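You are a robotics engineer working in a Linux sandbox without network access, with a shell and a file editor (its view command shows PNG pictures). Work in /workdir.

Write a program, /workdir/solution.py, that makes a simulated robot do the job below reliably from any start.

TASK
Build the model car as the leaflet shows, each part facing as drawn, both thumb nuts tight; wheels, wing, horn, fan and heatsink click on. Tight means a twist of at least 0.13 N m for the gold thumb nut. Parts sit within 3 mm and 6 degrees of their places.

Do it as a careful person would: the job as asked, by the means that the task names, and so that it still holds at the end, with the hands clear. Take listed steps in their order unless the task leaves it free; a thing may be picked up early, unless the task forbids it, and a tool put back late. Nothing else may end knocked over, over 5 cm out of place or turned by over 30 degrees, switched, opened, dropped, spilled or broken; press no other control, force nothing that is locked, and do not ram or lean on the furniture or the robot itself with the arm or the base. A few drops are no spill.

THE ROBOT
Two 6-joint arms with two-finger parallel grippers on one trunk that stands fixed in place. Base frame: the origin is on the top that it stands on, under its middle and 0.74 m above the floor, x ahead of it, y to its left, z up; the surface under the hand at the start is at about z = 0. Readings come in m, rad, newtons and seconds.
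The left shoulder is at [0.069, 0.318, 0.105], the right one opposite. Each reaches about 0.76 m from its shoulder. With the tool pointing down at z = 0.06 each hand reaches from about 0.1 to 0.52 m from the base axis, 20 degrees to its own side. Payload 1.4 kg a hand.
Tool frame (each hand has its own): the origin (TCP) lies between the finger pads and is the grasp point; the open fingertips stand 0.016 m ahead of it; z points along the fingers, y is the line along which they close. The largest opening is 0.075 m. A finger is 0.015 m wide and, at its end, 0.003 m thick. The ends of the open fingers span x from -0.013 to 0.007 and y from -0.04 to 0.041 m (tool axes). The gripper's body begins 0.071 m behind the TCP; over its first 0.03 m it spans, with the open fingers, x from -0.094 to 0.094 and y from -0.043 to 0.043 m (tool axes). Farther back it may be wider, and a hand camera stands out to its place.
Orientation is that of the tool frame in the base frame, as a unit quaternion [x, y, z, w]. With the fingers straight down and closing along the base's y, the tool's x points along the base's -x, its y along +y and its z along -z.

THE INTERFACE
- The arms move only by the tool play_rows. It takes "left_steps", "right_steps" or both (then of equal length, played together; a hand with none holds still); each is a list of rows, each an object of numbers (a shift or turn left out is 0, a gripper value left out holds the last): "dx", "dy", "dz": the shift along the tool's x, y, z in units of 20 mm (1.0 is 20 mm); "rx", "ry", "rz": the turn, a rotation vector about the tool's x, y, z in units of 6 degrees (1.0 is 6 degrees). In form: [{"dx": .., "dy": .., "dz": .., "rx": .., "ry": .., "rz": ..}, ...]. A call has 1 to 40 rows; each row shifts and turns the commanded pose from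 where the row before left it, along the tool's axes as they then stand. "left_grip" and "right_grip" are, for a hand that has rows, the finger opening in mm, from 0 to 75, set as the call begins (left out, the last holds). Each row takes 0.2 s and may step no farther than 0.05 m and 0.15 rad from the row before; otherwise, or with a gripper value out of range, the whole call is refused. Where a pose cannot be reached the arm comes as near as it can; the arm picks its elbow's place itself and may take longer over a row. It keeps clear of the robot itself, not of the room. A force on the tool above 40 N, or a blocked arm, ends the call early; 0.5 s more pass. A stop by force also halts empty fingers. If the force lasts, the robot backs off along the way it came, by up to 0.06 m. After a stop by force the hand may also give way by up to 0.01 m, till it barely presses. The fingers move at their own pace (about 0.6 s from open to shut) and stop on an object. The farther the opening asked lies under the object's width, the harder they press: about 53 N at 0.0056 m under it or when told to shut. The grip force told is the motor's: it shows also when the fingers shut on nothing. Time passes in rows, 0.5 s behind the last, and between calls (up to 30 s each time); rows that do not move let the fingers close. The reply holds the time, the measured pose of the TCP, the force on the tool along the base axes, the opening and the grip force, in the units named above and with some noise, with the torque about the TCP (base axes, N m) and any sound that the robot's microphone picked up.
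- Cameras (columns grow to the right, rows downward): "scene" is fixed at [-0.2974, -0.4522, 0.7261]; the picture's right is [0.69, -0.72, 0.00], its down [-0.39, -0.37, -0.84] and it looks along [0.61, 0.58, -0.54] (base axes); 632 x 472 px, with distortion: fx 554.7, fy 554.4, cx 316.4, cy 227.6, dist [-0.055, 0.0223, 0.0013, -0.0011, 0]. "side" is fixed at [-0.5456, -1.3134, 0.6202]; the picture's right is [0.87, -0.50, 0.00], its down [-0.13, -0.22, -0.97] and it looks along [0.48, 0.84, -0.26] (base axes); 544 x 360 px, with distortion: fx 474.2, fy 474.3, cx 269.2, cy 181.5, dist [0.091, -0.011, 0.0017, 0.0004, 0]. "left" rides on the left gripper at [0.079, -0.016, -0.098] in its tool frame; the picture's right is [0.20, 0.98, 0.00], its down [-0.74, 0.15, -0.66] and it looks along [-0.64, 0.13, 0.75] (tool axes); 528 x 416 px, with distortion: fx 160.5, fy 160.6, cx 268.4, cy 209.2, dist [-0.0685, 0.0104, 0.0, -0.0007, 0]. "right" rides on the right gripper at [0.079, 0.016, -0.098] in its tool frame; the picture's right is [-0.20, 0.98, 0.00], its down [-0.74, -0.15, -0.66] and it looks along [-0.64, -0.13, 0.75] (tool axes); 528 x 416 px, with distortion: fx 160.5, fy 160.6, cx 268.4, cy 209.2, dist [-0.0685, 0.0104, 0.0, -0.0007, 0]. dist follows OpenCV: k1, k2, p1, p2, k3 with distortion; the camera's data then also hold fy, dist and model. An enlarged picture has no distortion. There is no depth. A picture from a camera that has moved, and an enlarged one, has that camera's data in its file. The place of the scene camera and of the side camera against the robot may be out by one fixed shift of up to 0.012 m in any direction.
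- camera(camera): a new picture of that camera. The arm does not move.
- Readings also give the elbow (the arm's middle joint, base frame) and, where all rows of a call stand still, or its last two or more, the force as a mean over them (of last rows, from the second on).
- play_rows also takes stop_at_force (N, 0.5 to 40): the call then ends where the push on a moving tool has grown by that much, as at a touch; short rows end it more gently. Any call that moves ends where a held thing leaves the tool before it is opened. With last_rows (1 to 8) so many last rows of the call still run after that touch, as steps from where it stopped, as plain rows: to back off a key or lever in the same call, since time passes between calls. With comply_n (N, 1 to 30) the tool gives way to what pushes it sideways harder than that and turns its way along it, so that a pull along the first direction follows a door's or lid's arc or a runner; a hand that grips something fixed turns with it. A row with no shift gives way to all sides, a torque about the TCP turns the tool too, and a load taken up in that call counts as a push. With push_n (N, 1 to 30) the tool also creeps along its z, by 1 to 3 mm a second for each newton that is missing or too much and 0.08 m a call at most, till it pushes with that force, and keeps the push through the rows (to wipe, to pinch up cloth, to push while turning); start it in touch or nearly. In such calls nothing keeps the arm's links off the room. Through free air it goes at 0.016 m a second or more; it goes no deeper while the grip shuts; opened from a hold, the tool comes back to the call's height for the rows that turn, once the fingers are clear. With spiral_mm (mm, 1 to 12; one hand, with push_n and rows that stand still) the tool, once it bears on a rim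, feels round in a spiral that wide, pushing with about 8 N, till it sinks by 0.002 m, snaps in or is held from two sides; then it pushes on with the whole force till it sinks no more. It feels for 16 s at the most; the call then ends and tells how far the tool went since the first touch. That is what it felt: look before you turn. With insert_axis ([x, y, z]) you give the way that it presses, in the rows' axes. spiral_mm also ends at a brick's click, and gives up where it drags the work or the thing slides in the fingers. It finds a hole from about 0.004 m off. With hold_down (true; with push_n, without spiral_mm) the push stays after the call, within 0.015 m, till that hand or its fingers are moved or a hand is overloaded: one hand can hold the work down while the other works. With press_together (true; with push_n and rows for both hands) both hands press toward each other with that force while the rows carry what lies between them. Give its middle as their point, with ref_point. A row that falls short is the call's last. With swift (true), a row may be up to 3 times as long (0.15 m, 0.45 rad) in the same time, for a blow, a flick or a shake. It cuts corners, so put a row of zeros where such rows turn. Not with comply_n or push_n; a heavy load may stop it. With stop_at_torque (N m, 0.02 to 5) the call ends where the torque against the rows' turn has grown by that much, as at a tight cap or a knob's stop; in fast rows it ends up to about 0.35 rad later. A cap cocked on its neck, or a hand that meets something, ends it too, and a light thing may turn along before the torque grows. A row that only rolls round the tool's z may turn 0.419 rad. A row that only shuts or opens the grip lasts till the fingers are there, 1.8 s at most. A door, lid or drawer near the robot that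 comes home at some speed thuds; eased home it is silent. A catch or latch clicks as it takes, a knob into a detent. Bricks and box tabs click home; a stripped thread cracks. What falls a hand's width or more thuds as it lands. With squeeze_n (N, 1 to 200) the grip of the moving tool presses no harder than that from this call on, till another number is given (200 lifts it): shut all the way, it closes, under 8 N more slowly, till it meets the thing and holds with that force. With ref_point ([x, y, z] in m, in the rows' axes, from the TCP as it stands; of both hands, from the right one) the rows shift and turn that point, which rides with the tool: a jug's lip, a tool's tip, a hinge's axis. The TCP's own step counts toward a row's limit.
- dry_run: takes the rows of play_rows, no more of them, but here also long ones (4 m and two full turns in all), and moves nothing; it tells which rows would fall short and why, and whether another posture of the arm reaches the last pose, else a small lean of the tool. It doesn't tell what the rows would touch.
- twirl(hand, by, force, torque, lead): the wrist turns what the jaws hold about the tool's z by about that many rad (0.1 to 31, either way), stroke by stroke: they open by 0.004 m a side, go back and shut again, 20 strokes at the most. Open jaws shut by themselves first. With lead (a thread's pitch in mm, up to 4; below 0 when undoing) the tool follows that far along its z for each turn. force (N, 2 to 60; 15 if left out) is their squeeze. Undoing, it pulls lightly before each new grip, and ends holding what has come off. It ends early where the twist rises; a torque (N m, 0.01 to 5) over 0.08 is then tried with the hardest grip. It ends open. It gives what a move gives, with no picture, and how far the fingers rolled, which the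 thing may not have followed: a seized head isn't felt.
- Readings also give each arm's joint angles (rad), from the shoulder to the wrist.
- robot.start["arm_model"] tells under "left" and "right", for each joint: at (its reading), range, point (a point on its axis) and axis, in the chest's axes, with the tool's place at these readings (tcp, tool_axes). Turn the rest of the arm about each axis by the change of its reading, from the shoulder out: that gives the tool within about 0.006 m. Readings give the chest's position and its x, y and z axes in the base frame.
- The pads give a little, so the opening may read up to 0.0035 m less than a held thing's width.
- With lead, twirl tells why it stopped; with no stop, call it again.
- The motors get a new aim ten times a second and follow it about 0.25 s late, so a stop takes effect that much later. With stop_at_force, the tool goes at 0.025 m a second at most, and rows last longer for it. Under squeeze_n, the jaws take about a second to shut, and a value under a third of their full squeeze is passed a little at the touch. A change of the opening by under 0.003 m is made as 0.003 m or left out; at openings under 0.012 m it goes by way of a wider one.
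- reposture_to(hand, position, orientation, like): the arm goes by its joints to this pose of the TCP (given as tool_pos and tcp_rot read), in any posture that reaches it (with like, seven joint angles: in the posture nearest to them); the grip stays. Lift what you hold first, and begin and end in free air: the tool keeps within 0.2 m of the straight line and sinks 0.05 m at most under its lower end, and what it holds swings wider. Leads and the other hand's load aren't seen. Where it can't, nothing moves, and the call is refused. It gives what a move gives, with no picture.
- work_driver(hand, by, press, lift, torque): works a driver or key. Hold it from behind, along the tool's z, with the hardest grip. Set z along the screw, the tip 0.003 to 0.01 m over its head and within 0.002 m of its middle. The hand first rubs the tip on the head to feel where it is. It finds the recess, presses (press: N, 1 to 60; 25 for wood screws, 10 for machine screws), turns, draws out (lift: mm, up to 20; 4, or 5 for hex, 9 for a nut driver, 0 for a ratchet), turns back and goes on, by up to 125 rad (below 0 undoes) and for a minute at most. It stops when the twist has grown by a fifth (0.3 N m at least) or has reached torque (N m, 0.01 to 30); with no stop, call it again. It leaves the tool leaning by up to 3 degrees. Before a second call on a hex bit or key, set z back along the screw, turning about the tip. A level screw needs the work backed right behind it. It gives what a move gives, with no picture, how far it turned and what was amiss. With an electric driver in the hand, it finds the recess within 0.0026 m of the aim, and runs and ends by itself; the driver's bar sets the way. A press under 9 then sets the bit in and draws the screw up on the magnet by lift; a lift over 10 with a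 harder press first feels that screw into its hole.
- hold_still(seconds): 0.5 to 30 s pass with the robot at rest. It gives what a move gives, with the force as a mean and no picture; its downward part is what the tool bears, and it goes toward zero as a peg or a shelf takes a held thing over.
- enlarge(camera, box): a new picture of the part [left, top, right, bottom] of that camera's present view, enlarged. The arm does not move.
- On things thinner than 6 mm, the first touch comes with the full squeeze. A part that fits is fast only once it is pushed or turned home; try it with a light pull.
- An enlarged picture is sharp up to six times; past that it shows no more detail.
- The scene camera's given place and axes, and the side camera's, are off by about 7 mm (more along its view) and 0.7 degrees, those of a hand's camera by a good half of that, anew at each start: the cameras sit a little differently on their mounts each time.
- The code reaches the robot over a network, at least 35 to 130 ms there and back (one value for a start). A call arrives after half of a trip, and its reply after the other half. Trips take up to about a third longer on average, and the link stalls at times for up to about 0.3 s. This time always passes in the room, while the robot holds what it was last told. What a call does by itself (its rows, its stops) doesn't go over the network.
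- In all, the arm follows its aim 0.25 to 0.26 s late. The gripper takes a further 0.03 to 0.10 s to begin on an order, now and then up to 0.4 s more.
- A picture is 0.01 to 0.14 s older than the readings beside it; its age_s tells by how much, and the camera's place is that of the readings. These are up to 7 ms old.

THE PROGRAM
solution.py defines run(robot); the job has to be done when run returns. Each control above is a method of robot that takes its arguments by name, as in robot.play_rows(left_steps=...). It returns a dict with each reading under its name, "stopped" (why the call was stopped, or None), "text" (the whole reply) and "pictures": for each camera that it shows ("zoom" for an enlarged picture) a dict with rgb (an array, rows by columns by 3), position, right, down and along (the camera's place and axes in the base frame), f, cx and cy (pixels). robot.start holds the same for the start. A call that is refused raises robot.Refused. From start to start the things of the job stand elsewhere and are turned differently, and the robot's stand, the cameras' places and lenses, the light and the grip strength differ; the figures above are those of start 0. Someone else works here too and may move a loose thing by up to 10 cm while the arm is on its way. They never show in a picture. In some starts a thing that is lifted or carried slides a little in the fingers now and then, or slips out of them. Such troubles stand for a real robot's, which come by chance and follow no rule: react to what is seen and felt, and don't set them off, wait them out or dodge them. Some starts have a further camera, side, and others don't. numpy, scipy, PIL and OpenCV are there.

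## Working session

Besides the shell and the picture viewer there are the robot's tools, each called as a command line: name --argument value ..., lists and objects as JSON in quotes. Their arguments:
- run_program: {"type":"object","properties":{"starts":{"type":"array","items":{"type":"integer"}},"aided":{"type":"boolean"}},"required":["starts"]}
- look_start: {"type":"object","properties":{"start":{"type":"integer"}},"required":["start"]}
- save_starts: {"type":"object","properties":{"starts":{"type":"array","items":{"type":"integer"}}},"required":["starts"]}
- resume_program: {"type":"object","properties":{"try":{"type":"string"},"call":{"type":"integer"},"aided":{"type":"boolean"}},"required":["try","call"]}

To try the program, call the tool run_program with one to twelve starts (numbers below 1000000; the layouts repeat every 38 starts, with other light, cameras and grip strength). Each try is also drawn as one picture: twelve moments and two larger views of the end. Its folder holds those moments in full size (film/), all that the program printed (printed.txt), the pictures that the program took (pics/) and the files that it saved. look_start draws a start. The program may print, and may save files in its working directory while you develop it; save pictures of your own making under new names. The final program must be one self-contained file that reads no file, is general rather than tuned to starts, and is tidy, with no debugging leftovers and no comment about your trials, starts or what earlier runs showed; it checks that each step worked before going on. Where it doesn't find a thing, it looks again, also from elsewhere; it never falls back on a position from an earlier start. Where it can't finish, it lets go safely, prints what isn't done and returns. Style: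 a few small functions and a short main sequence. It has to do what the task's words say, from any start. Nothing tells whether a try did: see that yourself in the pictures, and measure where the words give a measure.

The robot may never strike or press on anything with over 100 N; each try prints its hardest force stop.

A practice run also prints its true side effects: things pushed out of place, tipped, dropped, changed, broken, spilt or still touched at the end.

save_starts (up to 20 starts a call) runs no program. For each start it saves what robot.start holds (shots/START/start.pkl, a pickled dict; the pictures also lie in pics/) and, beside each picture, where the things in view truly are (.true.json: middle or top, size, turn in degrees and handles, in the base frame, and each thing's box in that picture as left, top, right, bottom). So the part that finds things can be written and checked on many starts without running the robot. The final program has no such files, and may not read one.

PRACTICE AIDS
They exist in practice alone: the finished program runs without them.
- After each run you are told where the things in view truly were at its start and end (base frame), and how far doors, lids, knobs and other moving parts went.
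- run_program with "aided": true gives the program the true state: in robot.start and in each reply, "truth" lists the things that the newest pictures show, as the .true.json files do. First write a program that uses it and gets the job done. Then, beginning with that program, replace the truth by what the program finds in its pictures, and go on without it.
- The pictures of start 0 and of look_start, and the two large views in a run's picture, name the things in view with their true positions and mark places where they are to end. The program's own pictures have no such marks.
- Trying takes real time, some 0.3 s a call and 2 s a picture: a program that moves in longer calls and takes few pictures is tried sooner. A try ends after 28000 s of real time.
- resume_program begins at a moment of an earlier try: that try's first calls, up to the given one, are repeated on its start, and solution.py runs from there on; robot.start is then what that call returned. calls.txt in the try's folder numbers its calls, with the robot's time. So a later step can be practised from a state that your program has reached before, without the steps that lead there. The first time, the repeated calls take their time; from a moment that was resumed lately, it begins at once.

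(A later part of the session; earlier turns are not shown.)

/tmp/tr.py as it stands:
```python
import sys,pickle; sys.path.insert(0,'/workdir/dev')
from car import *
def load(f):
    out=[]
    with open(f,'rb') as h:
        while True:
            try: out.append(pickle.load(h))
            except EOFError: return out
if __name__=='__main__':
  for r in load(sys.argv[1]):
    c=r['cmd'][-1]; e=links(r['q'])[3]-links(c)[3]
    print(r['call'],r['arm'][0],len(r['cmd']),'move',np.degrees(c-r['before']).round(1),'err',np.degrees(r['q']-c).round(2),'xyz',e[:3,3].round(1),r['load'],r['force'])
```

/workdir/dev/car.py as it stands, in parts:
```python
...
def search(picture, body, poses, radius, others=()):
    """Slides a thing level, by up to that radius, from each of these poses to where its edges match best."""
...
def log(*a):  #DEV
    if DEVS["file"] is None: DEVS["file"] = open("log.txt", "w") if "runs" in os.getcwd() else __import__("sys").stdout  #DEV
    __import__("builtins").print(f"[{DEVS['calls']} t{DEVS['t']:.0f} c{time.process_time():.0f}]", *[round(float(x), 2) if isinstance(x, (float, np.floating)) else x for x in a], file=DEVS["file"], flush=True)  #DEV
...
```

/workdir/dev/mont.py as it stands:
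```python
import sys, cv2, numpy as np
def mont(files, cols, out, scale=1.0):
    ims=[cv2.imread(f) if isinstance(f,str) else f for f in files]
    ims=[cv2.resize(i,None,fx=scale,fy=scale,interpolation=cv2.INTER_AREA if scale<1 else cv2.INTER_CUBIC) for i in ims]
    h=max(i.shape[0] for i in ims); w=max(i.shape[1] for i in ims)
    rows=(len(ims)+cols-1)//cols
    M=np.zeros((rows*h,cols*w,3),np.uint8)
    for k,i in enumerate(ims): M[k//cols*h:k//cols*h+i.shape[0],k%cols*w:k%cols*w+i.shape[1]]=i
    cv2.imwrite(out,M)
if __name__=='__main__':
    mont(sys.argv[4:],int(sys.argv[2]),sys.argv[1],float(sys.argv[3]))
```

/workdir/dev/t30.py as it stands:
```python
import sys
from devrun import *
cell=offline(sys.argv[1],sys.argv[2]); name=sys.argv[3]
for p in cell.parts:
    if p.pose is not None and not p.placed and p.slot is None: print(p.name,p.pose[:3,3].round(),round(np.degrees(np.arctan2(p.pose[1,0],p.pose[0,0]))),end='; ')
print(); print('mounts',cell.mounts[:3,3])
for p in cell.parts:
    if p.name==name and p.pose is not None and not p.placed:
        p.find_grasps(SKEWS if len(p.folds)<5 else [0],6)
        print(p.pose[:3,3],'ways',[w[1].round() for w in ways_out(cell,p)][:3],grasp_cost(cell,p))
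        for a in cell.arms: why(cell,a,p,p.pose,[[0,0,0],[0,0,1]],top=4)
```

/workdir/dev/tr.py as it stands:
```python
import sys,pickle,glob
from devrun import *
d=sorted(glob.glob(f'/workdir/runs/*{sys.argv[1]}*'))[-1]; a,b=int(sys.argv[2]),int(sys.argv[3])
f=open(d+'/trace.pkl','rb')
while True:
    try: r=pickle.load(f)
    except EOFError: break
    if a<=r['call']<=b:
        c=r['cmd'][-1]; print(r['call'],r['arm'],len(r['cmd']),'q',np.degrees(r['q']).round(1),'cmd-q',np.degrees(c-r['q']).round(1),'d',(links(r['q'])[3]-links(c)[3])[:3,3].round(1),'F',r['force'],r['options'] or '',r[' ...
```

```bash
cd /workdir; N=48 W=150 dev/at 046_start136 1085 1300 | grep -v "bore"; echo; grep -n "aerial" runs/046_start140/log.txt | grep -v "view\|suspect" | cut -c1-170 | sed 's/  */ /g'| head
```

```text
[1085] INSPECT thumb nut [0.6 0.58 0.58] 0.62 [-0.2 0.14 0.78 1.79 0.1 0.05]
[1087] stroke 12 False [0.17] 20.7
[1095] INSPECT thumb nut [0.56 0.55 0.55] 0.57 [-0.16 0.14 0.69 1.42 0.26 0.11]
[1100] stroke 13 True [0.29 0.17 0.25 0.36] 20.2
[1105] FITTED thumb nut
[1105] plan wing right total 7.06 seat way [0. 0. 38.] width 2.2 tilt 24.0 skew 0.0 cost 7.06
[1112] look wing [0.47 0.58 0.57] [-0.73 1.07 -1.24 -0.7 0. -0.32] at [-81.15 -412.77 -1.24 -0.59 0.49 -79.43]
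[1116] look wing [0.5 0.5 0.57] [0.15 -0.34 0.54 0.1 0.21 -0.07] at [-81.44 -412.98 -0.69 -0.36 0.6 -79.51]
[1122] gripped 1.6 of 2.2 opening 26.2 [-0.32 -0.45 -1.48]
[1124] slid? 0.46 0.47 [4.02 0.2 -0.03 0.07 -3.65 -0.01]
[1124] in hand 0.46 [3.74 0.19 0.52 0.19 -3.72 0.03]
[1124] TROUBLE the right arm can't reach that far
[1124] TROUBLE the right arm can't reach that far
[1128] crept 3 {} moved [0. -0.01 -3.74] F [-0.2, 0.8, 4.4]
[1131] plan wing left total 7.24 seat way [0. 0. 38.] width 2.2 tilt 12.0 skew 0.0 cost 7.24
[1138] look wing [0.44 0.42 0.47] [-0.17 5.12 0.99 0.09 -0.07 0.54] at [-77.74 -412.78 0.99 0.03 -0.13 -78.58]
[1142] look wing [0.43 0.43 0.35] [-0.38 0.91 -1.09 -1.76 -0.52 -0.45] at [-76.92 -412.23 -0.1 -1.8 0.64 -79.02]
[1149] gripped 1.6 of 2.2 opening 26.2 [0.19 0.3 -0.53]
[1151] slid? 0.59 0.6 [1.59 0.09 -2.34 0.16 2.02 -0.11]
[1151] in hand 0.59 [0.95 -0.03 -1.19 0.35 1.43 0.03]
[1154] slid? 0.53 0.53 [1.97 0.05 -3.29 -0.46 1.54 -0.33]
[1154] in hand 0.53 [0.42 0.18 -0.48 -0. 0.16 -0.05]
[1156] slid? 0.5 0.52 [0.77 0.06 -1.43 -0.29 0.7 -0.18]
[1156] in hand 0.5 [0.28 0.09 -0.53 0.02 0.46 -0.01]
[1161] aligned [-0.1 0.34 9.08 0.11 0.34 -0.03]
[1162] entering [-0.48 0.44 6.01 0.03 0.14 -0.01]
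[1166] slid? 0.55 0.57 [0.47 0.02 -0.76 0.04 0.31 -0.12]
[1166] in hand 0.55 [0.25 0.05 -0.37 0.13 0.1 -0.07]
[1166] pushed [-0.02 0.19 3.96 -0.05 -0.16 0.24]
[1170] INSPECT wing [0.62 0.63 0.62 0.58] 0.55 [0.24 0.57 1.22 -3.04 -0.69 -0.19]
[1170] touch left [-28. 25. 61.] 0.0 8.18
[1181] touch right [0. -188. 97.5] 30.0 4.66
[1192] NOTE right None ['heard: snap'] F [-2.9, -3.4, 18.4]
[1201] FITTED wing
[1201] plan aerial left total 0.93 seat way [0. 0. 38.] width 4.4 tilt 24.0 skew 0.0 cost 0.93
[1207] rack 0.56 [-2.22 0.62 -0.77]
[1207] look aerial [0.7 0.62] [-1.8 1.52 -0.76 3.23 -4.22 -29.68] at [82.68 260.42 4.24 4.16 -3.2 0.3 ]
[1212] rack 0.53 [-1.17 0.87 0.15]
[1212] look aerial [0.71 0.7 ] [1.12 -0.35 0.81 0.28 -0.69 -29.99] at [83.78 260.62 5.12 4.61 -3.79 0.3 ]
[1223] gripped 3.7 of 4.4 opening 28.4 [-0.93 -0.29 -0.05]
[1225] in hand 0.9 [0.06 -0.39 -1.93 -0.16 0.62 -0.05]
[1228] in hand 0.84 [0.1 -0.15 -0.85 -0.05 0.28 -0.11]
[1230] in hand 0.81 [0.14 -0.06 -0.8 -0.03 0.24 -0.12]

491:[973 t1571 c269] direct aerial 0.77 ideal 0.4 [0.44 inf]
492:[973 t1571 c269] plan aerial left total 0.77 seat way [ 0. 0. 38.] width 4.4 tilt 12.0 skew 0.0 cost 0.77
494:[979 t1582 c269] look aerial [0.44 0.44] [ 0.07 1.9 0.08 2.96 -3.48 -44.61] at [ 83.71 261.39 5.08 3.96 -2.03 0.36]
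496:[985 t1587 c269] look aerial [0.47 0.48] [ 0.6 0.2 0.39 0.12 -0.26 -45.01] at [ 83.97 261.93 5.51 4.17 -2.22 0.35]
536:[1063 t1668 c273] INSPECT aerial [0.46 0.61 0.43 0.58] 0.74 [-0.02 -2.76 -0.8 -0.5 -1.58 0.01]
538:[1064 t1668 c289] INSPECT aerial [0.91 1.13 0.85 1.14] 0.75 [-0.17 -2.82 -0.78 -0.51 -1.79 0.61]
539:[1064 t1668 c289] FITTED aerial
```

```bash
cd /workdir; N=48 W=150 dev/at 046_start136 1231 1300 | grep -v "bore"; echo;  N=48 W=150 dev/at 046_start140 990 1066 | grep -v "bore\|in hand"; d=runs/046_start140; e=runs/046_start136; python3 dev/mont.py /tmp/a.png 4 0.6 $(ls $d/v*seated_aerial*.jpg; ls $e/v*seated_aerial*.jpg | head -2;  ls $e/v*hand_aerial*.jpg | tail -3; ls $d/v*hand_aerial*.jpg | tail -1)
```

```text
[1243] in hand 0.77 [0.21 -0.05 -0.63 -0.08 0.22 -0.07]
[1243] felt [3.12 5.32 8.26] further -11.42 ray [0.73 0.09 -0.68]
[1247] in hand 0.83 [0.06 0.03 -0.77 0.06 0.03 -0.15]
[1249] in hand 0.82 [0.18 -0.03 -0.64 0.03 0.21 -0.14]
[1262] in hand 0.81 [0.1 -0. -0.51 0.08 0. -0.12]
[1262] felt [2.27 -5.1 10.24] further -8.52 ray [0.73 0.08 -0.68]
[1266] in hand 0.85 [0.09 -0.13 -0.56 -0.17 0.33 -0.01]
[1269] in hand 0.9 [0.08 -0.05 -0.56 -0.06 0.22 -0.05]
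[1278] aligned [2.6 -1.03 18.68 -0.22 -0.41 0.05]
[1282] entering [2.58 -0.99 15.39 -0.22 -0.36 0.09]
[1286] in hand 0.76 [0.48 -0.05 -0.23 0.08 0.5 -0.1 ]
[1286] pushed [0.91 -3.24 5.7 -0.79 0.71 -0.18]
[1290] INSPECT aerial [0.01 0.01 0. 0.01] 0.15 [0.78 -3.9 -0.44 -1.89 -1.99 -0.1 ]
[1294] INSPECT aerial [0.02 0.02 0.01 0.01] 0.19 [0.25 -1.82 1.86 4.63 -3.85 -0.09]
[1294] TROUBLE the aerial is not on its seat

[990] gripped 3.5 of 4.4 opening 28.4 [-0.03 -0.24 -1.22]
[1011] felt [-0.5 2.79 20.67] further 6.0 ray [0.63 -0.06 -0.78]
[1029] felt [0.34 -3.6 22.44] further 8.36 ray [0.64 -0.05 -0.77]
[1044] aligned [0.07 -1.08 22.59 -0.21 -0.42 -0.01]
[1048] entering [0.26 -0.69 22.19 -0.09 -0.7 0.02]
[1052] pushed [-0.1 -1.17 23.85 -0.15 -0.64 -0.08]
[1057] pushed [-0.44 -1.19 24.28 -0.04 -0.55 -0.18]
[1058] NOTE left stopped in row 3 (left hand): it sank and bears again, or is held from two sides F [-0.5, 0.7, -0.8]
[1058] crept 5 {'spiral_mm': 3} moved [2.38 -1.21 -17.19] F [-0.5, 0.7, -0.8]
[1059] pushed [2.65 -2.41 7.08 -0.26 -1.97 -0.17]
[1063] INSPECT aerial [0.46 0.61 0.43 0.58] 0.74 [-0.02 -2.76 -0.8 -0.5 -1.58 0.01]
[1064] INSPECT aerial [0.91 1.13 0.85 1.14] 0.75 [-0.17 -2.82 -0.78 -0.51 -1.79 0.61]
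[1064] FITTED aerial
[1064] plan body post left total 0.93 seat way [0. 0. 38.] width 6.9 tilt 24.0 skew 0.0 cost 0.93
```

View /tmp/a.png

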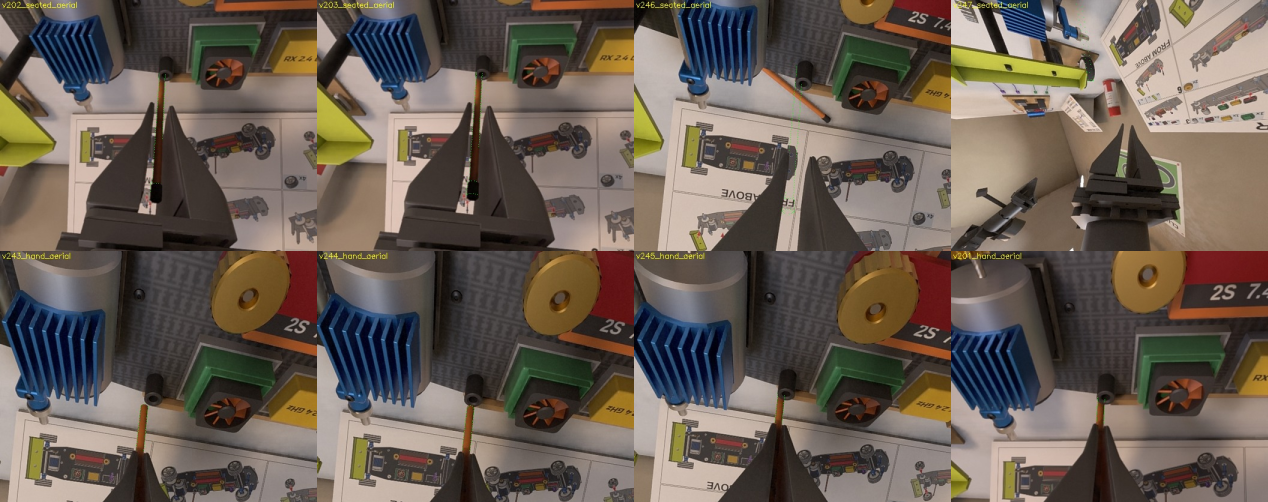

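```bash
cd /workdir/dev; cat > t31.py <<'F'
import re,glob,sys,numpy as np
np.set_printoptions(precision=1,suppress=True)
def vec(s): return np.array([float(x) for x in s.split()])
for name in sys.argv[2:]:
  for d in sorted(glob.glob(f'/workdir/runs/{sys.argv[1]}*')):
    cur=None; out=''
    for l in open(d+'/log.txt'):
        m=re.search(r'plan (.*) (left|right) total \S+ (\S+).*tilt (\S+)',l)
        if m:
            if out: print(out)
            out=''
            cur=m[1] if m[1]==name and m[3]=='seat' else None; tot=np.zeros(6); n=0
            if cur: out=f'{d[-3:]} {name[:4]} {m[2][0]} t{float(m[4]):.0f}'
        if not cur: continue
        m=re.search(r'in hand (\S+) \[(.*)\]',l)
        if m: tot+=vec(m[2]); n+=1; first=vec(m[2]) if n==1 else first
        m=re.search(r'felt \[(.*)\] further (\S+)',l)
        if m: out+=f' | n{n} 1st {first[[0,2]]} sum {tot[[0,2,4]]} felt{vec(m[1])} {float(m[2]):.1f}'
        m=re.search(r'pushed \[(.*)\]',l)
        if m: out+=f' P{vec(m[1])[:3]}'
    if out: print(out)
F
python3 t31.py 046 aerial "body post" horn | sed 's/  */ /g; s/\[ /[/g' | cut -c1-210; python3 tr.py 046_start136 1266 1284 | cut -c1-170
```

```text
134 aeri l t24 | n4 1st [-0.1 -0.5] sum [1. -2.7 2.4] felt[2. 5.7 8.5] -11.2 | n7 1st [-0.1 -0.5] sum [0.6 -4.8 1.9] felt[2.2 -5.7 7.7] -12.6 P[1.9 -0.5 5.1]
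135 aeri l t48 | n4 1st [1.7 1.9] sum [2.3 0. -0.8] felt[-0.1 3.7 14.7] -2.4 P[-1.4 -0.2 7. ]
136 aeri l t24 | n4 1st [0.1 -1.9] sum [0.5 -4.2 1.4] felt[3.1 5.3 8.3] -11.4 | n7 1st [0.1 -1.9] sum [0.8 -6.1 1.6] felt[2.3 -5.1 10.2] -8.5 P[0.9 -3.2 5.7]
137 aeri l t24 | n4 1st [-0.4 -2. ] sum [0.1 -4.1 1.4] felt[2. 3.4 20. ] 6.2 P[1.1 0. -1.9]
138 aeri l t24 | n4 1st [0.5 -2.3] sum [1. -4.5 0.9] felt[0.2 4.1 20.5] 6.8 | n7 1st [0.5 -2.3] sum [1.2 -6.2 1.4] felt[1.8 -3.5 21.4] 8.4 P[3.3 -0.4 5.1]
139 aeri l t24 | n4 1st [-0.4 -1.1] sum [0.1 -3.2 1.3] felt[0.4 4.4 19. ] 4.4 P[0.8 0.1 1.6]
140 aeri l t12 | n4 1st [0.7 -2.2] sum [1.5 -4.5 0.8] felt[-0.5 2.8 20.7] 6.0 | n7 1st [0.7 -2.2] sum [2.2 -6.3 1.1] felt[0.3 -3.6 22.4] 8.4 P[-0.1 -1.2 23.9] P[-0.4 -1.2 24.3] P[2.6 -2.4 7.1]
141 aeri l t12 | n4 1st [0.4 -1.2] sum [1.1 -3.3 0.6] felt[-0.3 3.9 20.3] 5.6 P[-0.2 -0.1 2.6]
142 aeri l t12 | n4 1st [-0. -1.4] sum [0.9 -3.6 -0.6] felt[0.6 3.9 19.6] 4.4 P[-0.8 0.1 2.3]
143 aeri l t24 | n4 1st [-1.1 -1. ] sum [-0.6 -3.9 0.3] felt[3.1 2.8 20.1] 6.1 P[0.4 -0.1 0.1]
144 aeri l t48 | n4 1st [-0.5 0.6] sum [-0.7 -1.5 -1.5] felt[1.8 3.6 17.8] 3.4 P[1.7 0.4 3.9]
134 body l t24 | n4 1st [-0.4 -1.4] sum [-0.6 -1.1 -1.3] felt[0.1 3.9 14.7] 0.9 P[1.2 -0.1 -0.9]
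134 body l t36 | n4 1st [-0.1 1.5] sum [-0. 1.1 -0.8] felt[4.8 3.5 13.8] -0.3 P[1.7 0. -0.6]
135 body l t24 | n4 1st [1.1 -1.5] sum [1. -1.4 -1.8] felt[0.6 2.9 15.4] 1.9 P[1. -0. 13.7] P[1.5 0.4 -1.7]
135 body l t12 | n4 1st [0.9 -1.3] sum [1.1 -1.7 -1.2] felt[-0.6 1.6 6.5] -8.8 | n7 1st [0.9 -1.3] sum [1.3 -1.8 -1.2] felt[0.7 -4.8 16.7] 3.2 P[0.5 0.3 1.1]
136 body l t36 | n4 1st [-0.1 0.5] sum [-0.1 0.4 -1.4] felt[5.9 3.5 15.1] 1.8 P[2.2 0.6 2.1]
136 body l t36 | n4 1st [0.1 0.5] sum [0.3 0.3 -1.4] felt[4.4 4.1 14.4] 0.6 P[2.1 0.3 0.8]
137 body l t24 | n4 1st [0.7 -1.4] sum [0.6 -1.3 -1.7] felt[0.8 3.7 15.4] 1.8 P[1.3 0.2 1.3]
137 body l t24 | n4 1st [0.9 -0.8] sum [1. -1. -1.5] felt[1.2 3.9 15.1] 1.5 P[1.2 0.2 2.2]
138 body l t12 | n4 1st [0.7 -1.1] sum [0.8 -1.1 -1.1] felt[-0.4 3.5 15.1] 1.3 P[0.5 0.2 -0.9]
138 body l t12 | n4 1st [1.3 -1.2] sum [1.2 -1.1 -1.4] felt[0.7 3.5 14.9] 1.1 P[0.4 0.1 1.9]
139 body l t24 | n4 1st [0.6 -0.7] sum [0.3 -0. -1.2] felt[1.4 3.8 14.3] 0.4 P[1.1 0.2 -0.6]
139 body l t24 | n4 1st [-0.1 -0.8] sum [-0.4 -0.2 -1.4] felt[0.9 3.6 14.9] 1.2 P[1.9 0.3 4.2]
140 body l t24 | n4 1st [-0.1 -1.1] sum [-0.1 -1.2 -1. ] felt[0.4 3.9 14.5] 0.7 P[1.3 0.2 2.5]
140 body l t24 | n4 1st [0.4 -0. ] sum [0.2 0.1 -0.5] felt[0.4 4.2 14.5] 0.6 P[1.2 0.6 3.1]
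141 body l t24 | n4 1st [0.1 -0.4] sum [0.1 -0.4 -1.3] felt[-0.2 3.7 14.7] 1.0 P[0.9 0.4 1.2]
141 body l t24 | n4 1st [-0.8 -0.6] sum [-1.1 -0.2 -0.6] felt[1. 3.9 14.4] 0.6 P[1.2 0.4 2.2]
142 body l t24 | n4 1st [0.5 -1. ] sum [0.4 -0.7 -1.2] felt[0.4 3.7 14. ] -0.1 P[1.6 -0.1 2. ]
142 body l t24 | n4 1st [0.5 -0.9] sum [0.2 -0.5 -1.2] felt[-0. 4.8 15. ] 1.3 P[1.7 0.3 2. ]
143 body l t24 | n4 1st [0.9 -1. ] sum [0.8 -1. -1.5] felt[0.3 4.1 15.4] 1.8 P[1.4 0.3 1.6]
143 body l t24 | n4 1st [0.8 -0.9] sum [0.7 -0.5 -1.8] felt[0.2 3.6 15.6] 2.1 P[2. 0.3 2.4]
144 body l t24 | n4 1st [1.2 -1.2] sum [1.2 -1.1 -1.9] felt[0.2 3.8 14.9] 1.2 P[1. 0. -1.3]
144 body l t12 | n4 1st [0.9 -1.1] sum [1. -1.4 -1.3] felt[-0.1 3.7 15.1] 1.3 P[0.1 0.3 1.5]
134 horn l t12 | n4 1st [-0.3 0.5] sum [-0.6 0.8 -2.2] felt[1.3 3. 4.1] -2.7 P[-0.1 0.7 1.1]
135 horn l t12 | n4 1st [-0.1 0.4] sum [-0.1 0.3 -1.2] felt[-0.6 3.8 4.7] -1.8 P[0.3 0.3 1.2]
136 horn l t24 | n4 1st [-0.7 0.8] sum [-0.6 0.5 -1.3] felt[1.1 4.3 5.2] -1.4 P[1.1 0.5 1.2]
137 horn l t36 | n4 1st [-1.8 1.6] sum [-1.9 1.4 -0.7] felt[2. 3.4 5.5] -1.3 P[1.7 -0.6 1.5]
138 horn l t12
138 horn l t12 | n4 1st [-0.4 0.1] sum [-0.6 0.4 -1.4] felt[-0.5 3.7 4.5] -2.2 P[-0.4 0.1 1.2]
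139 horn l t0 | n4 1st [0.4 -0.8] sum [-0. 0.1 -2.1] felt[0.3 4.1 3.8] -2.6 P[-0.4 -0.2 1.3]
141 horn l t0 | n4 1st [0.1 -0.6] sum [-0.5 0.3 -1.5] felt[0.3 5.1 3.9] -2.5 P[-0.5 -0.2 1.1]
143 horn l t12 | n4 1st [-0.6 0.7] sum [-0.8 0.8 -1. ] felt[0.8 4.1 4.8] -1.7 P[-0.3 0. 1.3]
144 horn l t12 | n4 1st [-0.3 0.4] sum [-0.2 0.2 -0.9] felt[-0.3 4.6 5. ] -1.4 P[-0.2 -0.4 1.1]
145 horn r t24 | n4 1st [-1.3 1.1] sum [-1.3 0.8 -1.1] felt[0.2 3.7 4.9] -1.9 P[0.4 0.3 1.2]
1267 left 2 q [ -8.7   8.8 100.9  43.3  -3.1  -5.2] cmd-q [ 0.1 -0.5  0.4  0.  -0.   0.3] d [ 1.7 -1.2 -1. ] F [0.5, -0.7, 0.5]  
1268 left 1 q [ -8.6   8.7 101.   43.4  -3.4  -5.2] cmd-q [ 0.1 -0.3  0.3  0.2 -0.   0.3] d [ 2.  -1.1 -0.3] F [1.5, -0.4, 0.5]  
1270 left 1 q [ -8.5   8.5 102.1  41.7  -3.   -4.9] cmd-q [-0.1  0.   0.3  0.3 -0.4  0. ] d [ 2.3 -0.8  2.1] F [3.4, -1.2, 1.5]  
1271 left 1 q [ -8.6   8.6 102.1  41.8  -3.2  -4.9] cmd-q [-0.   0.   0.2  0.7 -0.4 -0. ] d [ 3.8 -1.4  2.4] F [1.5, -0.9, -0.6]  
1272 left 1 q [ -8.7   8.8 101.8  42.   -3.3  -5.2] cmd-q [ 0.  -0.2  0.4  0.8 -0.4  0.2] d [ 5.1 -2.3  2.4] F [-1.8, 0.0, -1.4]  
1273 left 1 q [ -8.7   8.7 102.   41.9  -3.3  -5.1] cmd-q [ 0.1 -0.2  0.4  1.  -0.3  0.2] d [ 5.9 -2.5  2.5] F [0.7, -0.2, -0.6]  
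1274 left 1 q [ -8.6   8.7 102.   41.9  -3.2  -5. ] cmd-q [ 0.  -0.2  0.4  1.2 -0.4  0.2] d [ 6.5 -2.4  2.5] F [1.5, -1.3, -0.9]  
1275 left 1 q [ -8.6   8.7 102.   41.9  -3.2  -5.1] cmd-q [ 0.  -0.2  0.5  1.3 -0.4  0.3] d [ 7.  -2.5  2.6] F [1.3, -0.4, -0.3]  
1276 left 1 q [ -8.6   8.8 102.   41.9  -3.2  -5.1] cmd-q [-0.  -0.3  0.5  1.3 -0.4  0.4] d [ 7.2 -2.4  2.5] F [2.7, -1.2, 0.9]  
1277 left 1 q [ -8.6   8.8 102.   41.9  -3.2  -5.1] cmd-q [-0.  -0.3  0.5  1.3 -0.4  0.4] d [ 7.4 -2.5  2.4] F [2.2, -0.5, 0.5]  
1278 left 1 q [ -8.6   8.8 102.   41.9  -3.2  -5.1] cmd-q [-0.  -0.3  0.5  1.3 -0.4  0.4] d [ 7.5 -2.5  2.4] F [2.2, -0.3, 0.8]  
1279 left 3 q [ -8.6   8.8 102.5  41.2  -3.2  -5.1] cmd-q [-0.  -0.1  0.6  0.  -0.2  0.3] d [ 2.5 -1.1  2.8] F [1.4, 0.5, 1.2]  
1280 left 1 q [ -8.6   8.7 103.2  40.5  -3.2  -5.1] cmd-q [-0.  -0.   0.   1.  -0.3  0.3] d [ 4.2 -1.3  1.3] F [1.3, -0.5, -0.2]  
1281 left 1 q [ -8.6   8.9 102.5  41.2  -3.3  -5.1] cmd-q [-0.  -0.1  0.3  1.  -0.2  0.4] d [ 5.3 -1.7  2. ] F [4.8, -1.1, 1.3]  
1282 left 1 q [ -8.6   8.9 102.5  41.3  -3.2  -5.1] cmd-q [ 0.  -0.3  0.5  1.  -0.3  0.4] d [ 6.  -2.1  2.3] F [0.3, -0.7, -0.2]  
1283 left 4 q [ -8.7   9.  103.6  39.9  -3.2  -5. ] cmd-q [ 0.  -0.1  0.5  0.1 -0.2  0.2] d [ 2.6 -1.4  2.3] F [0.5, 0.0, 1.4]  
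1284 left 2 q [ -8.6   9.8 103.7  39.9  -2.7  -5. ] cmd-q [-0.   0.5  1.1  1.8 -0.5 -0. ] d [12.8 -3.  10.9] F [2.6, -0.6, 2.3]  
```

```bash
cd /workdir; N=70 W=150 dev/at 046_start138 1500 1760 | grep -v "bore"; grep -h "slid?" runs/046*/log.txt | awk '$6>0.45 && $6>$5+0.15' | cut -c1-120 | sed 's/  */ /g' | head -30
```

```text
[1500] in hand 0.77 [-0.41 0.09 1.04 0. 0. 0.02]
[1503] in hand 0.75 [-0.25 0.02 0.1 0.03 0.29 -0.02]
[1504] aligned [0.16 0.33 16.36 0.05 0.02 0.05]
[1505] entering [0.2 -0.08 11.74 -0.08 -0.2 0.11]
[1509] in hand 0.73 [-0.2 0.07 0.24 0.11 0.46 -0.07]
[1509] pushed [0.37 0.07 1.85 0.07 0.69 0.19]
[1513] INSPECT body post [0.76 0.77 0.76 0.76] 0.75 [-0.23 -0.01 -0.02 0.17 -0.4 0.13]
[1513] FITTED body post
[1513] plan wheel right total 7.18 seat way [0. 0. 38.] width 25.0 tilt 90.0 skew 0.0 cost 7.18
[1521] look wheel [0.5 0.51] [-8.2 -13.05 0.05 -0.61 0.74 0.04] at [62.45 -304.63 41.2 -47.44 -80.57 45.99]
[1521] moved [15.41 0.95] 20.0
[1521] TROUBLE the wheel doesn't lie as it seemed to
[1522] plan wheel right total 7.23 seat way [0. 0. 38.] width 25.0 tilt 90.0 skew 0.0 cost 7.23
[1528] look wheel [0.5 0.5] [-2.95 -3.96 0.2 -0.15 0.65 -0.49] at [62.17 -309.15 43.15 -47.38 -80.23 45.18]
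[1531] look wheel [0.49 0.49] [-0.02 -0.61 0.31 -0.23 -0.09 -0.75] at [61.84 -309.48 43.67 -46.96 -80.66 44.5 ]
[1541] gripped 24.6 of 25.0 opening 49.0 [-0.4 0.43 0.22]
[1543] slid? 0.45 0.72 [-6.62 -0.02 8.42 0.1 -29.82 -0.11]
[1543] in hand 0.72 [-6.62 -0.02 8.42 0.1 -29.82 -0.11]
[1543] TROUBLE the wheel sits badly in the fingers
[1545] crept 3 {} moved [-0.48 0.01 -4.91] F [1.5, -1.6, 3.8]
[1548] plan wheel right total 8.71 seat way [0. 0. 38.] width 25.0 tilt 90.0 skew 0.0 cost 8.71
[1554] look wheel [0.59 0.6 ] [-0.59 -1.45 0.94 0.48 0.04 -0.36] at [60.37 -288.12 32.03 58.89 -76.48 -59.79]
[1558] look wheel [0.63 0.65] [-1.24 0.78 0.19 0.25 -0.2 0.3 ] at [60.2 -286.74 32.49 58.76 -76.92 -59.56]
[1568] gripped 24.6 of 25.0 opening 49.0 [1.24 -2.92 1.75]
[1570] slid? 0.53 0.59 [2.96 0.42 4.41 -0.26 -11.13 -0.87]
[1570] in hand 0.53 [0.15 0.32 -1.32 0.3 0.65 -1.06]
[1574] in hand 0.63 [0.14 -0.18 0.4 0.47 0.63 -0.26]
[1576] in hand 0.7 [-0.15 -0.12 -0.01 0.12 0.29 -0.13]
[1581] aligned [-0.01 -0.26 16.44 0.11 -0.17 -0.04]
[1585] entering [0.21 -0.54 13.43 -0.29 0.03 0.04]
[1589] PUSHED? 0.41 [-0.06 -2.74 0.21 0.01 0.06 -0.65]
[1589] in hand 0.72 [-0.16 0.03 -0.02 -0.12 0.21 0.1 ]
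[1589] pushed [0.69 -0.53 -0.28 1.28 -0.61 0.03]
[1593] INSPECT wheel [0.7 0.71 0.69 0.72] 0.73 [-0.92 -0.99 0.57 0.5 -0.6 -0.08]
[1593] pinch right 749 0.58 [0.17 0.25 -0.95] [63.06 47.82 48.72 63.85 1.85 -22.44]
[1608] at [0.05 0.03 -3.88]
[1610] NOTE right None ['heard: snap'] F [3.0, 2.1, 0.5]
[1610] pinched 42.1 [2.56 0.87 -1.1 ] 50.0
[1614] FITTED wheel
[1614] plan wheel right total 7.23 seat way [0. 0. 38.] width 25.0 tilt 90.0 skew 0.0 cost 7.23
[1620] look wheel [0.52 0.53] [3.02 1.99 -3.98 -0.34 -0.22 -0.35] at [66.48 -356.57 32.86 -58.02 -76.25 57.79]
[1622] look wheel [0.51 0.51] [-0.23 -0.43 -1.03 -0.52 0.39 -0.13] at [67.51 -356.9 33.23 -58.46 -76.31 57.14]
[1631] gripped 24.2 of 25.0 opening 49.0 [-0.64 -0.49 -0.76]
[1633] slid? 0.59 0.61 [0.26 -0.25 -2.07 0.41 -3.96 0.42]
[1633] in hand 0.59 [-0.25 -0.41 -0.04 0.44 0.13 0.62]
[1637] in hand 0.72 [-0. -0.21 0.06 0.04 -0.06 0.52]
[1639] in hand 0.7 [-0.02 -0.17 0.04 0.28 0.01 0.07]
[1641] aligned [0.27 0.09 17.15 -0.08 0.02 -0.23]
[1644] entering [0.37 -0.19 12.96 -0.04 0.06 -0.03]
[1648] in hand 0.62 [0.01 -0.02 -0.04 0.27 0.05 -0.07]
[1648] pushed [0.89 2. -0.47 -1.77 0.2 -0.03]
[1652] INSPECT wheel [0.72 0.7 0.72 0.68] 0.66 [0.22 0.89 0.46 -0.52 0.51 0.2 ]
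[1652] pinch right 257 0.95 [0.22 0. -0.97] [45.46 6.24 111.93 51.64 8.97 -42.83]
[1664] at [-0.01 -0.6 -0.96]
[1666] NOTE right None ['heard: snap'] F [0.1, -1.5, -0.1]
[1666] pinched 42.1 [3.17 0.44 0.2 ] 49.9
[1670] FITTED wheel
[1670] plan wheel right total 10.53 seat way [0. 0. 38.] width 25.0 tilt 90.0 skew 0.0 cost 10.53
[1676] look wheel [0. 0.] [31.87 -1.18 -6.23 0.16 0.18 2.34] at [111.27 -259.13 32.82 71.03 68.41 71.06]
[1680] look wheel [0. 0.] [29.88 0.1 -6.51 -0.12 0.35 0.49] at [110.99 -261.12 34.1 69.38 69.22 69.96]
[1688] ease [-0.7 -3.13 3.66]
[1691] gripped 0.0 of 25.0 opening 49.0 [-2.18 3.07 -1.14]
[1692] TROUBLE the fingers missed the wheel
[2222 t3378 c417] slid? 0.33 0.49 [ 0.41 -0.35 1.41 0.29 17.16 0.13]
[628 t786 c160] slid? 0.38 0.54 [-11.51 -0.81 12.27 -1.03 0.28 -1.42]
[509 t871 c175] slid? 0.49 0.65 [-7.42 0.6 14.63 -1.04 24.09 0.93]
[621 t1013 c207] slid? 0.4 0.7 [ 0.07 0.08 0.17 -0.13 0.04 0.3 ]
[1543 t2292 c363] slid? 0.45 0.72 [ -6.62 -0.02 8.42 0.1 -29.82 -0.11]
[348 t483 c407] slid? 0.42 0.6 [-3.7 -0.21 -1.77 0.05 19.06 0.17]
[372 t508 c413] slid? 0.5 0.67 [-5.2 0.01 -2.37 -0.34 -0.45 0.37]
[397 t532 c419] slid? 0.51 0.69 [ 0. -2.08 -8.97 0.46 -2.43 -0.12]
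[455 t591 c438] slid? 0.34 0.56 [-2.46 2.05 4.73 -0.06 -3.79 -0.08]
[472 t606 c440] slid? 0.44 0.63 [-4.22 0.06 0.22 0.05 21.59 0.16]
[515 t649 c450] slid? 0.43 0.62 [ 2.84 -0.1 -3.33 0.22 -19.25 -0.04]
[540 t674 c458] slid? 0.45 0.61 [-4.21 -0.26 -2.71 -0.14 12.26 0.39]
[451 t646 c128] slid? 0.33 0.56 [ -8.27 0.12 17.45 -3.67 -21.31 -1. ]
[454 t655 c130] slid? 0.2 0.49 [ 0.67 -0.13 -18.12 0.81 21.24 -0.46]
[463 t664 c133] slid? 0.34 0.5 [-3.07 0.07 7.06 -0.04 -8.65 -0.03]
[466 t669 c136] slid? 0.26 0.51 [ 2.33 -0.17 -8.15 0.42 8.77 -0.11]
[386 t534 c149] slid? 0.41 0.57 [-4.04 0.03 0.63 -0.09 10.63 0.03]
[403 t550 c152] slid? 0.46 0.63 [ 6.53 0.09 0.33 0.44 -16.9 -0.22]
[1467 t1912 c345] slid? 0.33 0.77 [ 4.59 -0.05 15.57 -0.66 9.82 -0.91]
[1494 t1940 c355] slid? 0.16 0.64 [ 0.35 -0.42 13.42 1.97 -30.17 12.52]
[1524 t1974 c363] slid? 0.56 0.89 [10.92 -0.24 2.92 0.84 11.39 -0.41]
[1675 t2137 c385] slid? 0.53 0.82 [ 2.19 -0.37 22.48 -0.73 -35.37 0.5 ]
```

```bash
cd /workdir; N=42 W=160 dev/at 046_start138 330 530 | grep -v "bore\|in hand";  d=runs/046_start138;  python3 dev/mont.py /tmp/a.png 4 0.6 $(ls $d/v*look_heatsink*.jpg | head -4; ls $d/v*look_wheel*.jpg | sed -n '1p;4p;6p;8p')
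```

```text
[403] drag heatsink right 54.16 push [42.43 -42.43 0. ] z [0.48 -0.13 -0.87]
[403] dislodge heatsink inf 54.16
[406] look heatsink [0.11 0.08 0.19] [-0.7 -2.94 0.59 0.1 -0.05 42.34] at [187.75 -235.86 0.59 0.13 0.1 167.28]
[406] TROUBLE the heatsink is not where it was
[442] drag heatsink right 54.25 push [42.43 -42.43 0. ] z [0.5 -0. -0.87]
[442] dislodge heatsink inf 54.25
[446] look heatsink [0.1 0.12 0.2 ] [-3.98 2.43 2.66 0.05 0.01 22.44] at [187.08 -235.99 2.66 0.01 0.07 168.28]
[453] pressed [3.91 3.06 4.95]
[455] dragged [35.88 -51.84 -19.22] [42.43 -42.43 0. ]
[464] drag heatsink right 42.31 push [-86.6 50. 0. ] z [0.25 0.07 -0.97]
[464] dislodge heatsink inf 42.31
[467] look heatsink [0.15 0.46 0.42] [2.22 -3.11 -0.87 -0.55 -0.32 0.38] at [179.64 -243.79 -0.87 0.3 -0.85 159.76]
[473] pressed [-0.42 -1.44 -3.52]
[475] dragged [-98.1 40.9 -18.74] [-86.6 50. 0. ]
[484] dislodge heatsink 12.23 inf
[484] plan heatsink right total 12.0 [-137.06 -210.94] way [0. 0. 38.] width 33.0 tilt 30.0 skew -15.0 cost 13.1
[489] look heatsink [0. -0.03] [-0. 0. 0. 0. 0. -0.] at [178.42 -245.57 0. 0. 0. -19.75]
[496] look heatsink [0. -0.03] [-0. 0. 0. 0. 0. -0.] at [178.42 -245.57 0. 0. 0. -19.75]
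[505] gripped 29.3 of 33.0 opening 57.0 [0.06 -0.49 -0.65]
[506] askew 0.0 -15.0
[507] slid? 0.0 0.0 [-4. -0. -4. 0. -10. 0.]
[507] slid? 0.0 0.0 [-9. -0. -9. 0. -40. 0.]
[509] slid? 0.49 0.65 [-7.42 0.6 14.63 -1.04 24.09 0.93]
[514] crept 3 {} moved [-0.06 0.22 -3.19] F [-0.5, -1.6, 4.8]
[517] dislodge heatsink inf inf
[517] TROUBLE no grasp takes the heatsink to its seat
[517] plan servo left total 2.46 seat way [0. 0. 38.] width 20.0 tilt 12.0 skew 0.0 cost 2.46
[524] look servo [0.43 0.42 0.4 ] [0.18 1.42 -0.4 0.47 0.48 0.29] at [-233.61 99.31 -0.4 0.74 0.03 -86.18]
[526] look servo [0.4 0.4 0.37] [-0.48 0.42 -0.22 0.25 0.55 0.24] at [-233.23 99.82 -0.61 1.35 0.27 -85.93]
```

View /tmp/a.png

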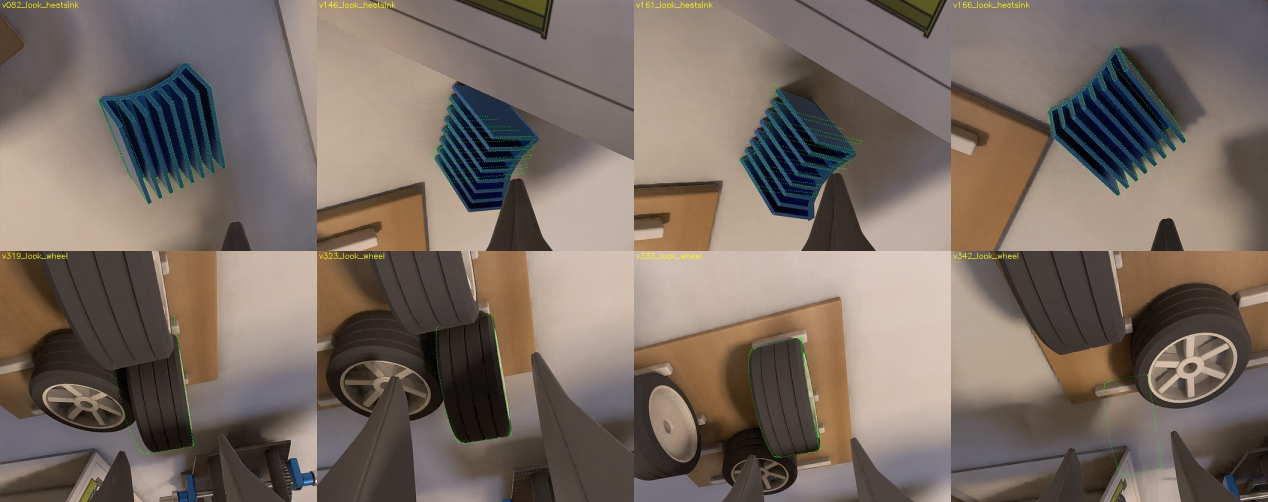

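```bash
cd /workdir; N=42 W=160 dev/at 046_start138 150 330 | grep -v "bore\|in hand"; grep -h "NOTE" runs/046_start138/log.txt | grep -v "snap\|sank" | cut -c1-200 | head; cd dev; python3 t30.py 046_start138 "survey" "heatsink" | cut -c1-600;
```

```text
[155] drag horn left 52.46 push [40. 0. 0.] z [0.22 -0.13 -0.97]
[155] stroke horn left 58.22 push [-19.32 5.18 0. ] entry [0. 0. 0.] grasp [0. 2.2 16. ] along 0.37
[155] dislodge horn inf 52.46
[162] look horn [0.39 0.39 0.35] [0.92 4.4 0.58 -0.45 -0.13 -0.41] at [75.68 98.27 0.58 -0.42 -0.21 21.1 ]
[169] pressed [1.45 -2.62 -4.23]
[171] dragged [34.6 -2.55 -13.99] [40. 0. 0.]
[180] dislodge horn 18.04 inf
[180] plan horn left total 16.48 [-182.21 142.1 ] way [22.98 19.28 40. ] width 25.0 tilt 6.0 skew -45.0 cost 19.56
[187] look horn [0.55 0.54 0.53] [1.39 0.31 0.92 0.39 0.27 -0.18] at [74.36 106.14 0.92 0.51 -0.26 -123.74]
[195] look horn [0.38 0.38 0.37] [0.3 -0.13 0.29 0.37 0.01 0.04] at [74.09 105.96 1.21 0.73 -0.66 -123.7 ]
[198] gripped 14.0 of 25.0 opening 49.0 [-0.85 0.98 -0.48]
[204] ease [-0.72 -5.15 1.8 ]
[208] askew 0.0 -45.0
[209] slid? 0.0 0.0 [-4. 0. -4. 0. -10. -0.]
[209] slid? 0.0 0.31 [-9.43 -0.19 -6.5 6.28 -41.36 -1.01]
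[211] slid? 0.55 0.58 [-6.18 0.46 5.05 -0.27 1.6 -0.06]
[216] crept 3 {} moved [-0.05 -0.35 -3.3 ] F [0.5, -0.4, 2.9]
[219] drag heatsink right 42.79 push [-115.91 31.06 0. ] z [0.35 0.35 -0.87]
[219] dislodge heatsink inf 42.79
[224] look heatsink [0.64 0.64 0.6 ] [0.44 0.79 -0.79 0.89 -0.25 0.36] at [206.58 -245.65 -0.79 0.53 1.22 163.98]
[227] pressed [0.73 -0.77 -3.54]
[229] dragged [-125.3 23.44 -19.23] [-115.91 31.06 0. ]
servo [-235.   99.   -1.] -86; receiver [-140.  363.    0.] 91; speed controller [173. 292.  -0.] 110; motor [-171. -451.    2.] -62; battery [-270.  -52.   -0.] 33; fan [-66. 387.  -0.] 27; horn [76. 94.  0.] 22; heatsink [ 207. -245.    1.] 164; bumper [-62. 249.  -2.] 33; thumb nut [-227.  241.    0.] 5; thumb nut [-142.  439.    1.] 7; wing [ -81. -272.   -1.] 13; 
mounts [-390.88  -31.63    0.  ]
[ 207.22 -245.02    1.34] ways [array([ 0.,  0., 38.])] inf
left reachable at 0: 19 all way: 19 of 2652
  room -35.1 tilt 78.0 step 1 ball 76 arm CHASSIS [-52.  79.  33. -10. -33.  -4.] own 3.7
  room -35.7 tilt 78.0 step 0 ball 73 [  50.     -9.75 -118.  ] TABLE [-51.  82.  29.  -8. -33.  -4.] own 3.7
  room -37.0 tilt 78.0 step 1 ball 76 arm CHASSIS [-52.  78.  36. -11. -33.  -4.] own 3.7
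  room -37.0 tilt 66.0 step 1 ball 72 [  83.    -16.26 -103.  ] TABLE [-44.  77.  27.   7.   4.   6.] own 2.8
right reachable at 0: 511 all way: 509 of 2652
  room -4.2 tilt 42.0 step 1 ball 72 [  83.     15.55 -103.  ] wheel [  3.  39.  80.  24. -26. -30.] own 3.1
  room -4.9 tilt 42.0 step 1 ball 72 [  83.     15.55 -103.  ] wheel [  3.  40.  80.  24. -26. -30.] own 3.0
  room -5.8 tilt 42.0 step 1 ball 72 [  83.     15.55 -103.  ] wheel [  3.  40.  81.  23. -26. -30.] own 3.0
  room -6.5 tilt 42.0 step 1 ball 42 finger ROOM [  5.  37.  87.  15. -16. -15.] own 3.4
```

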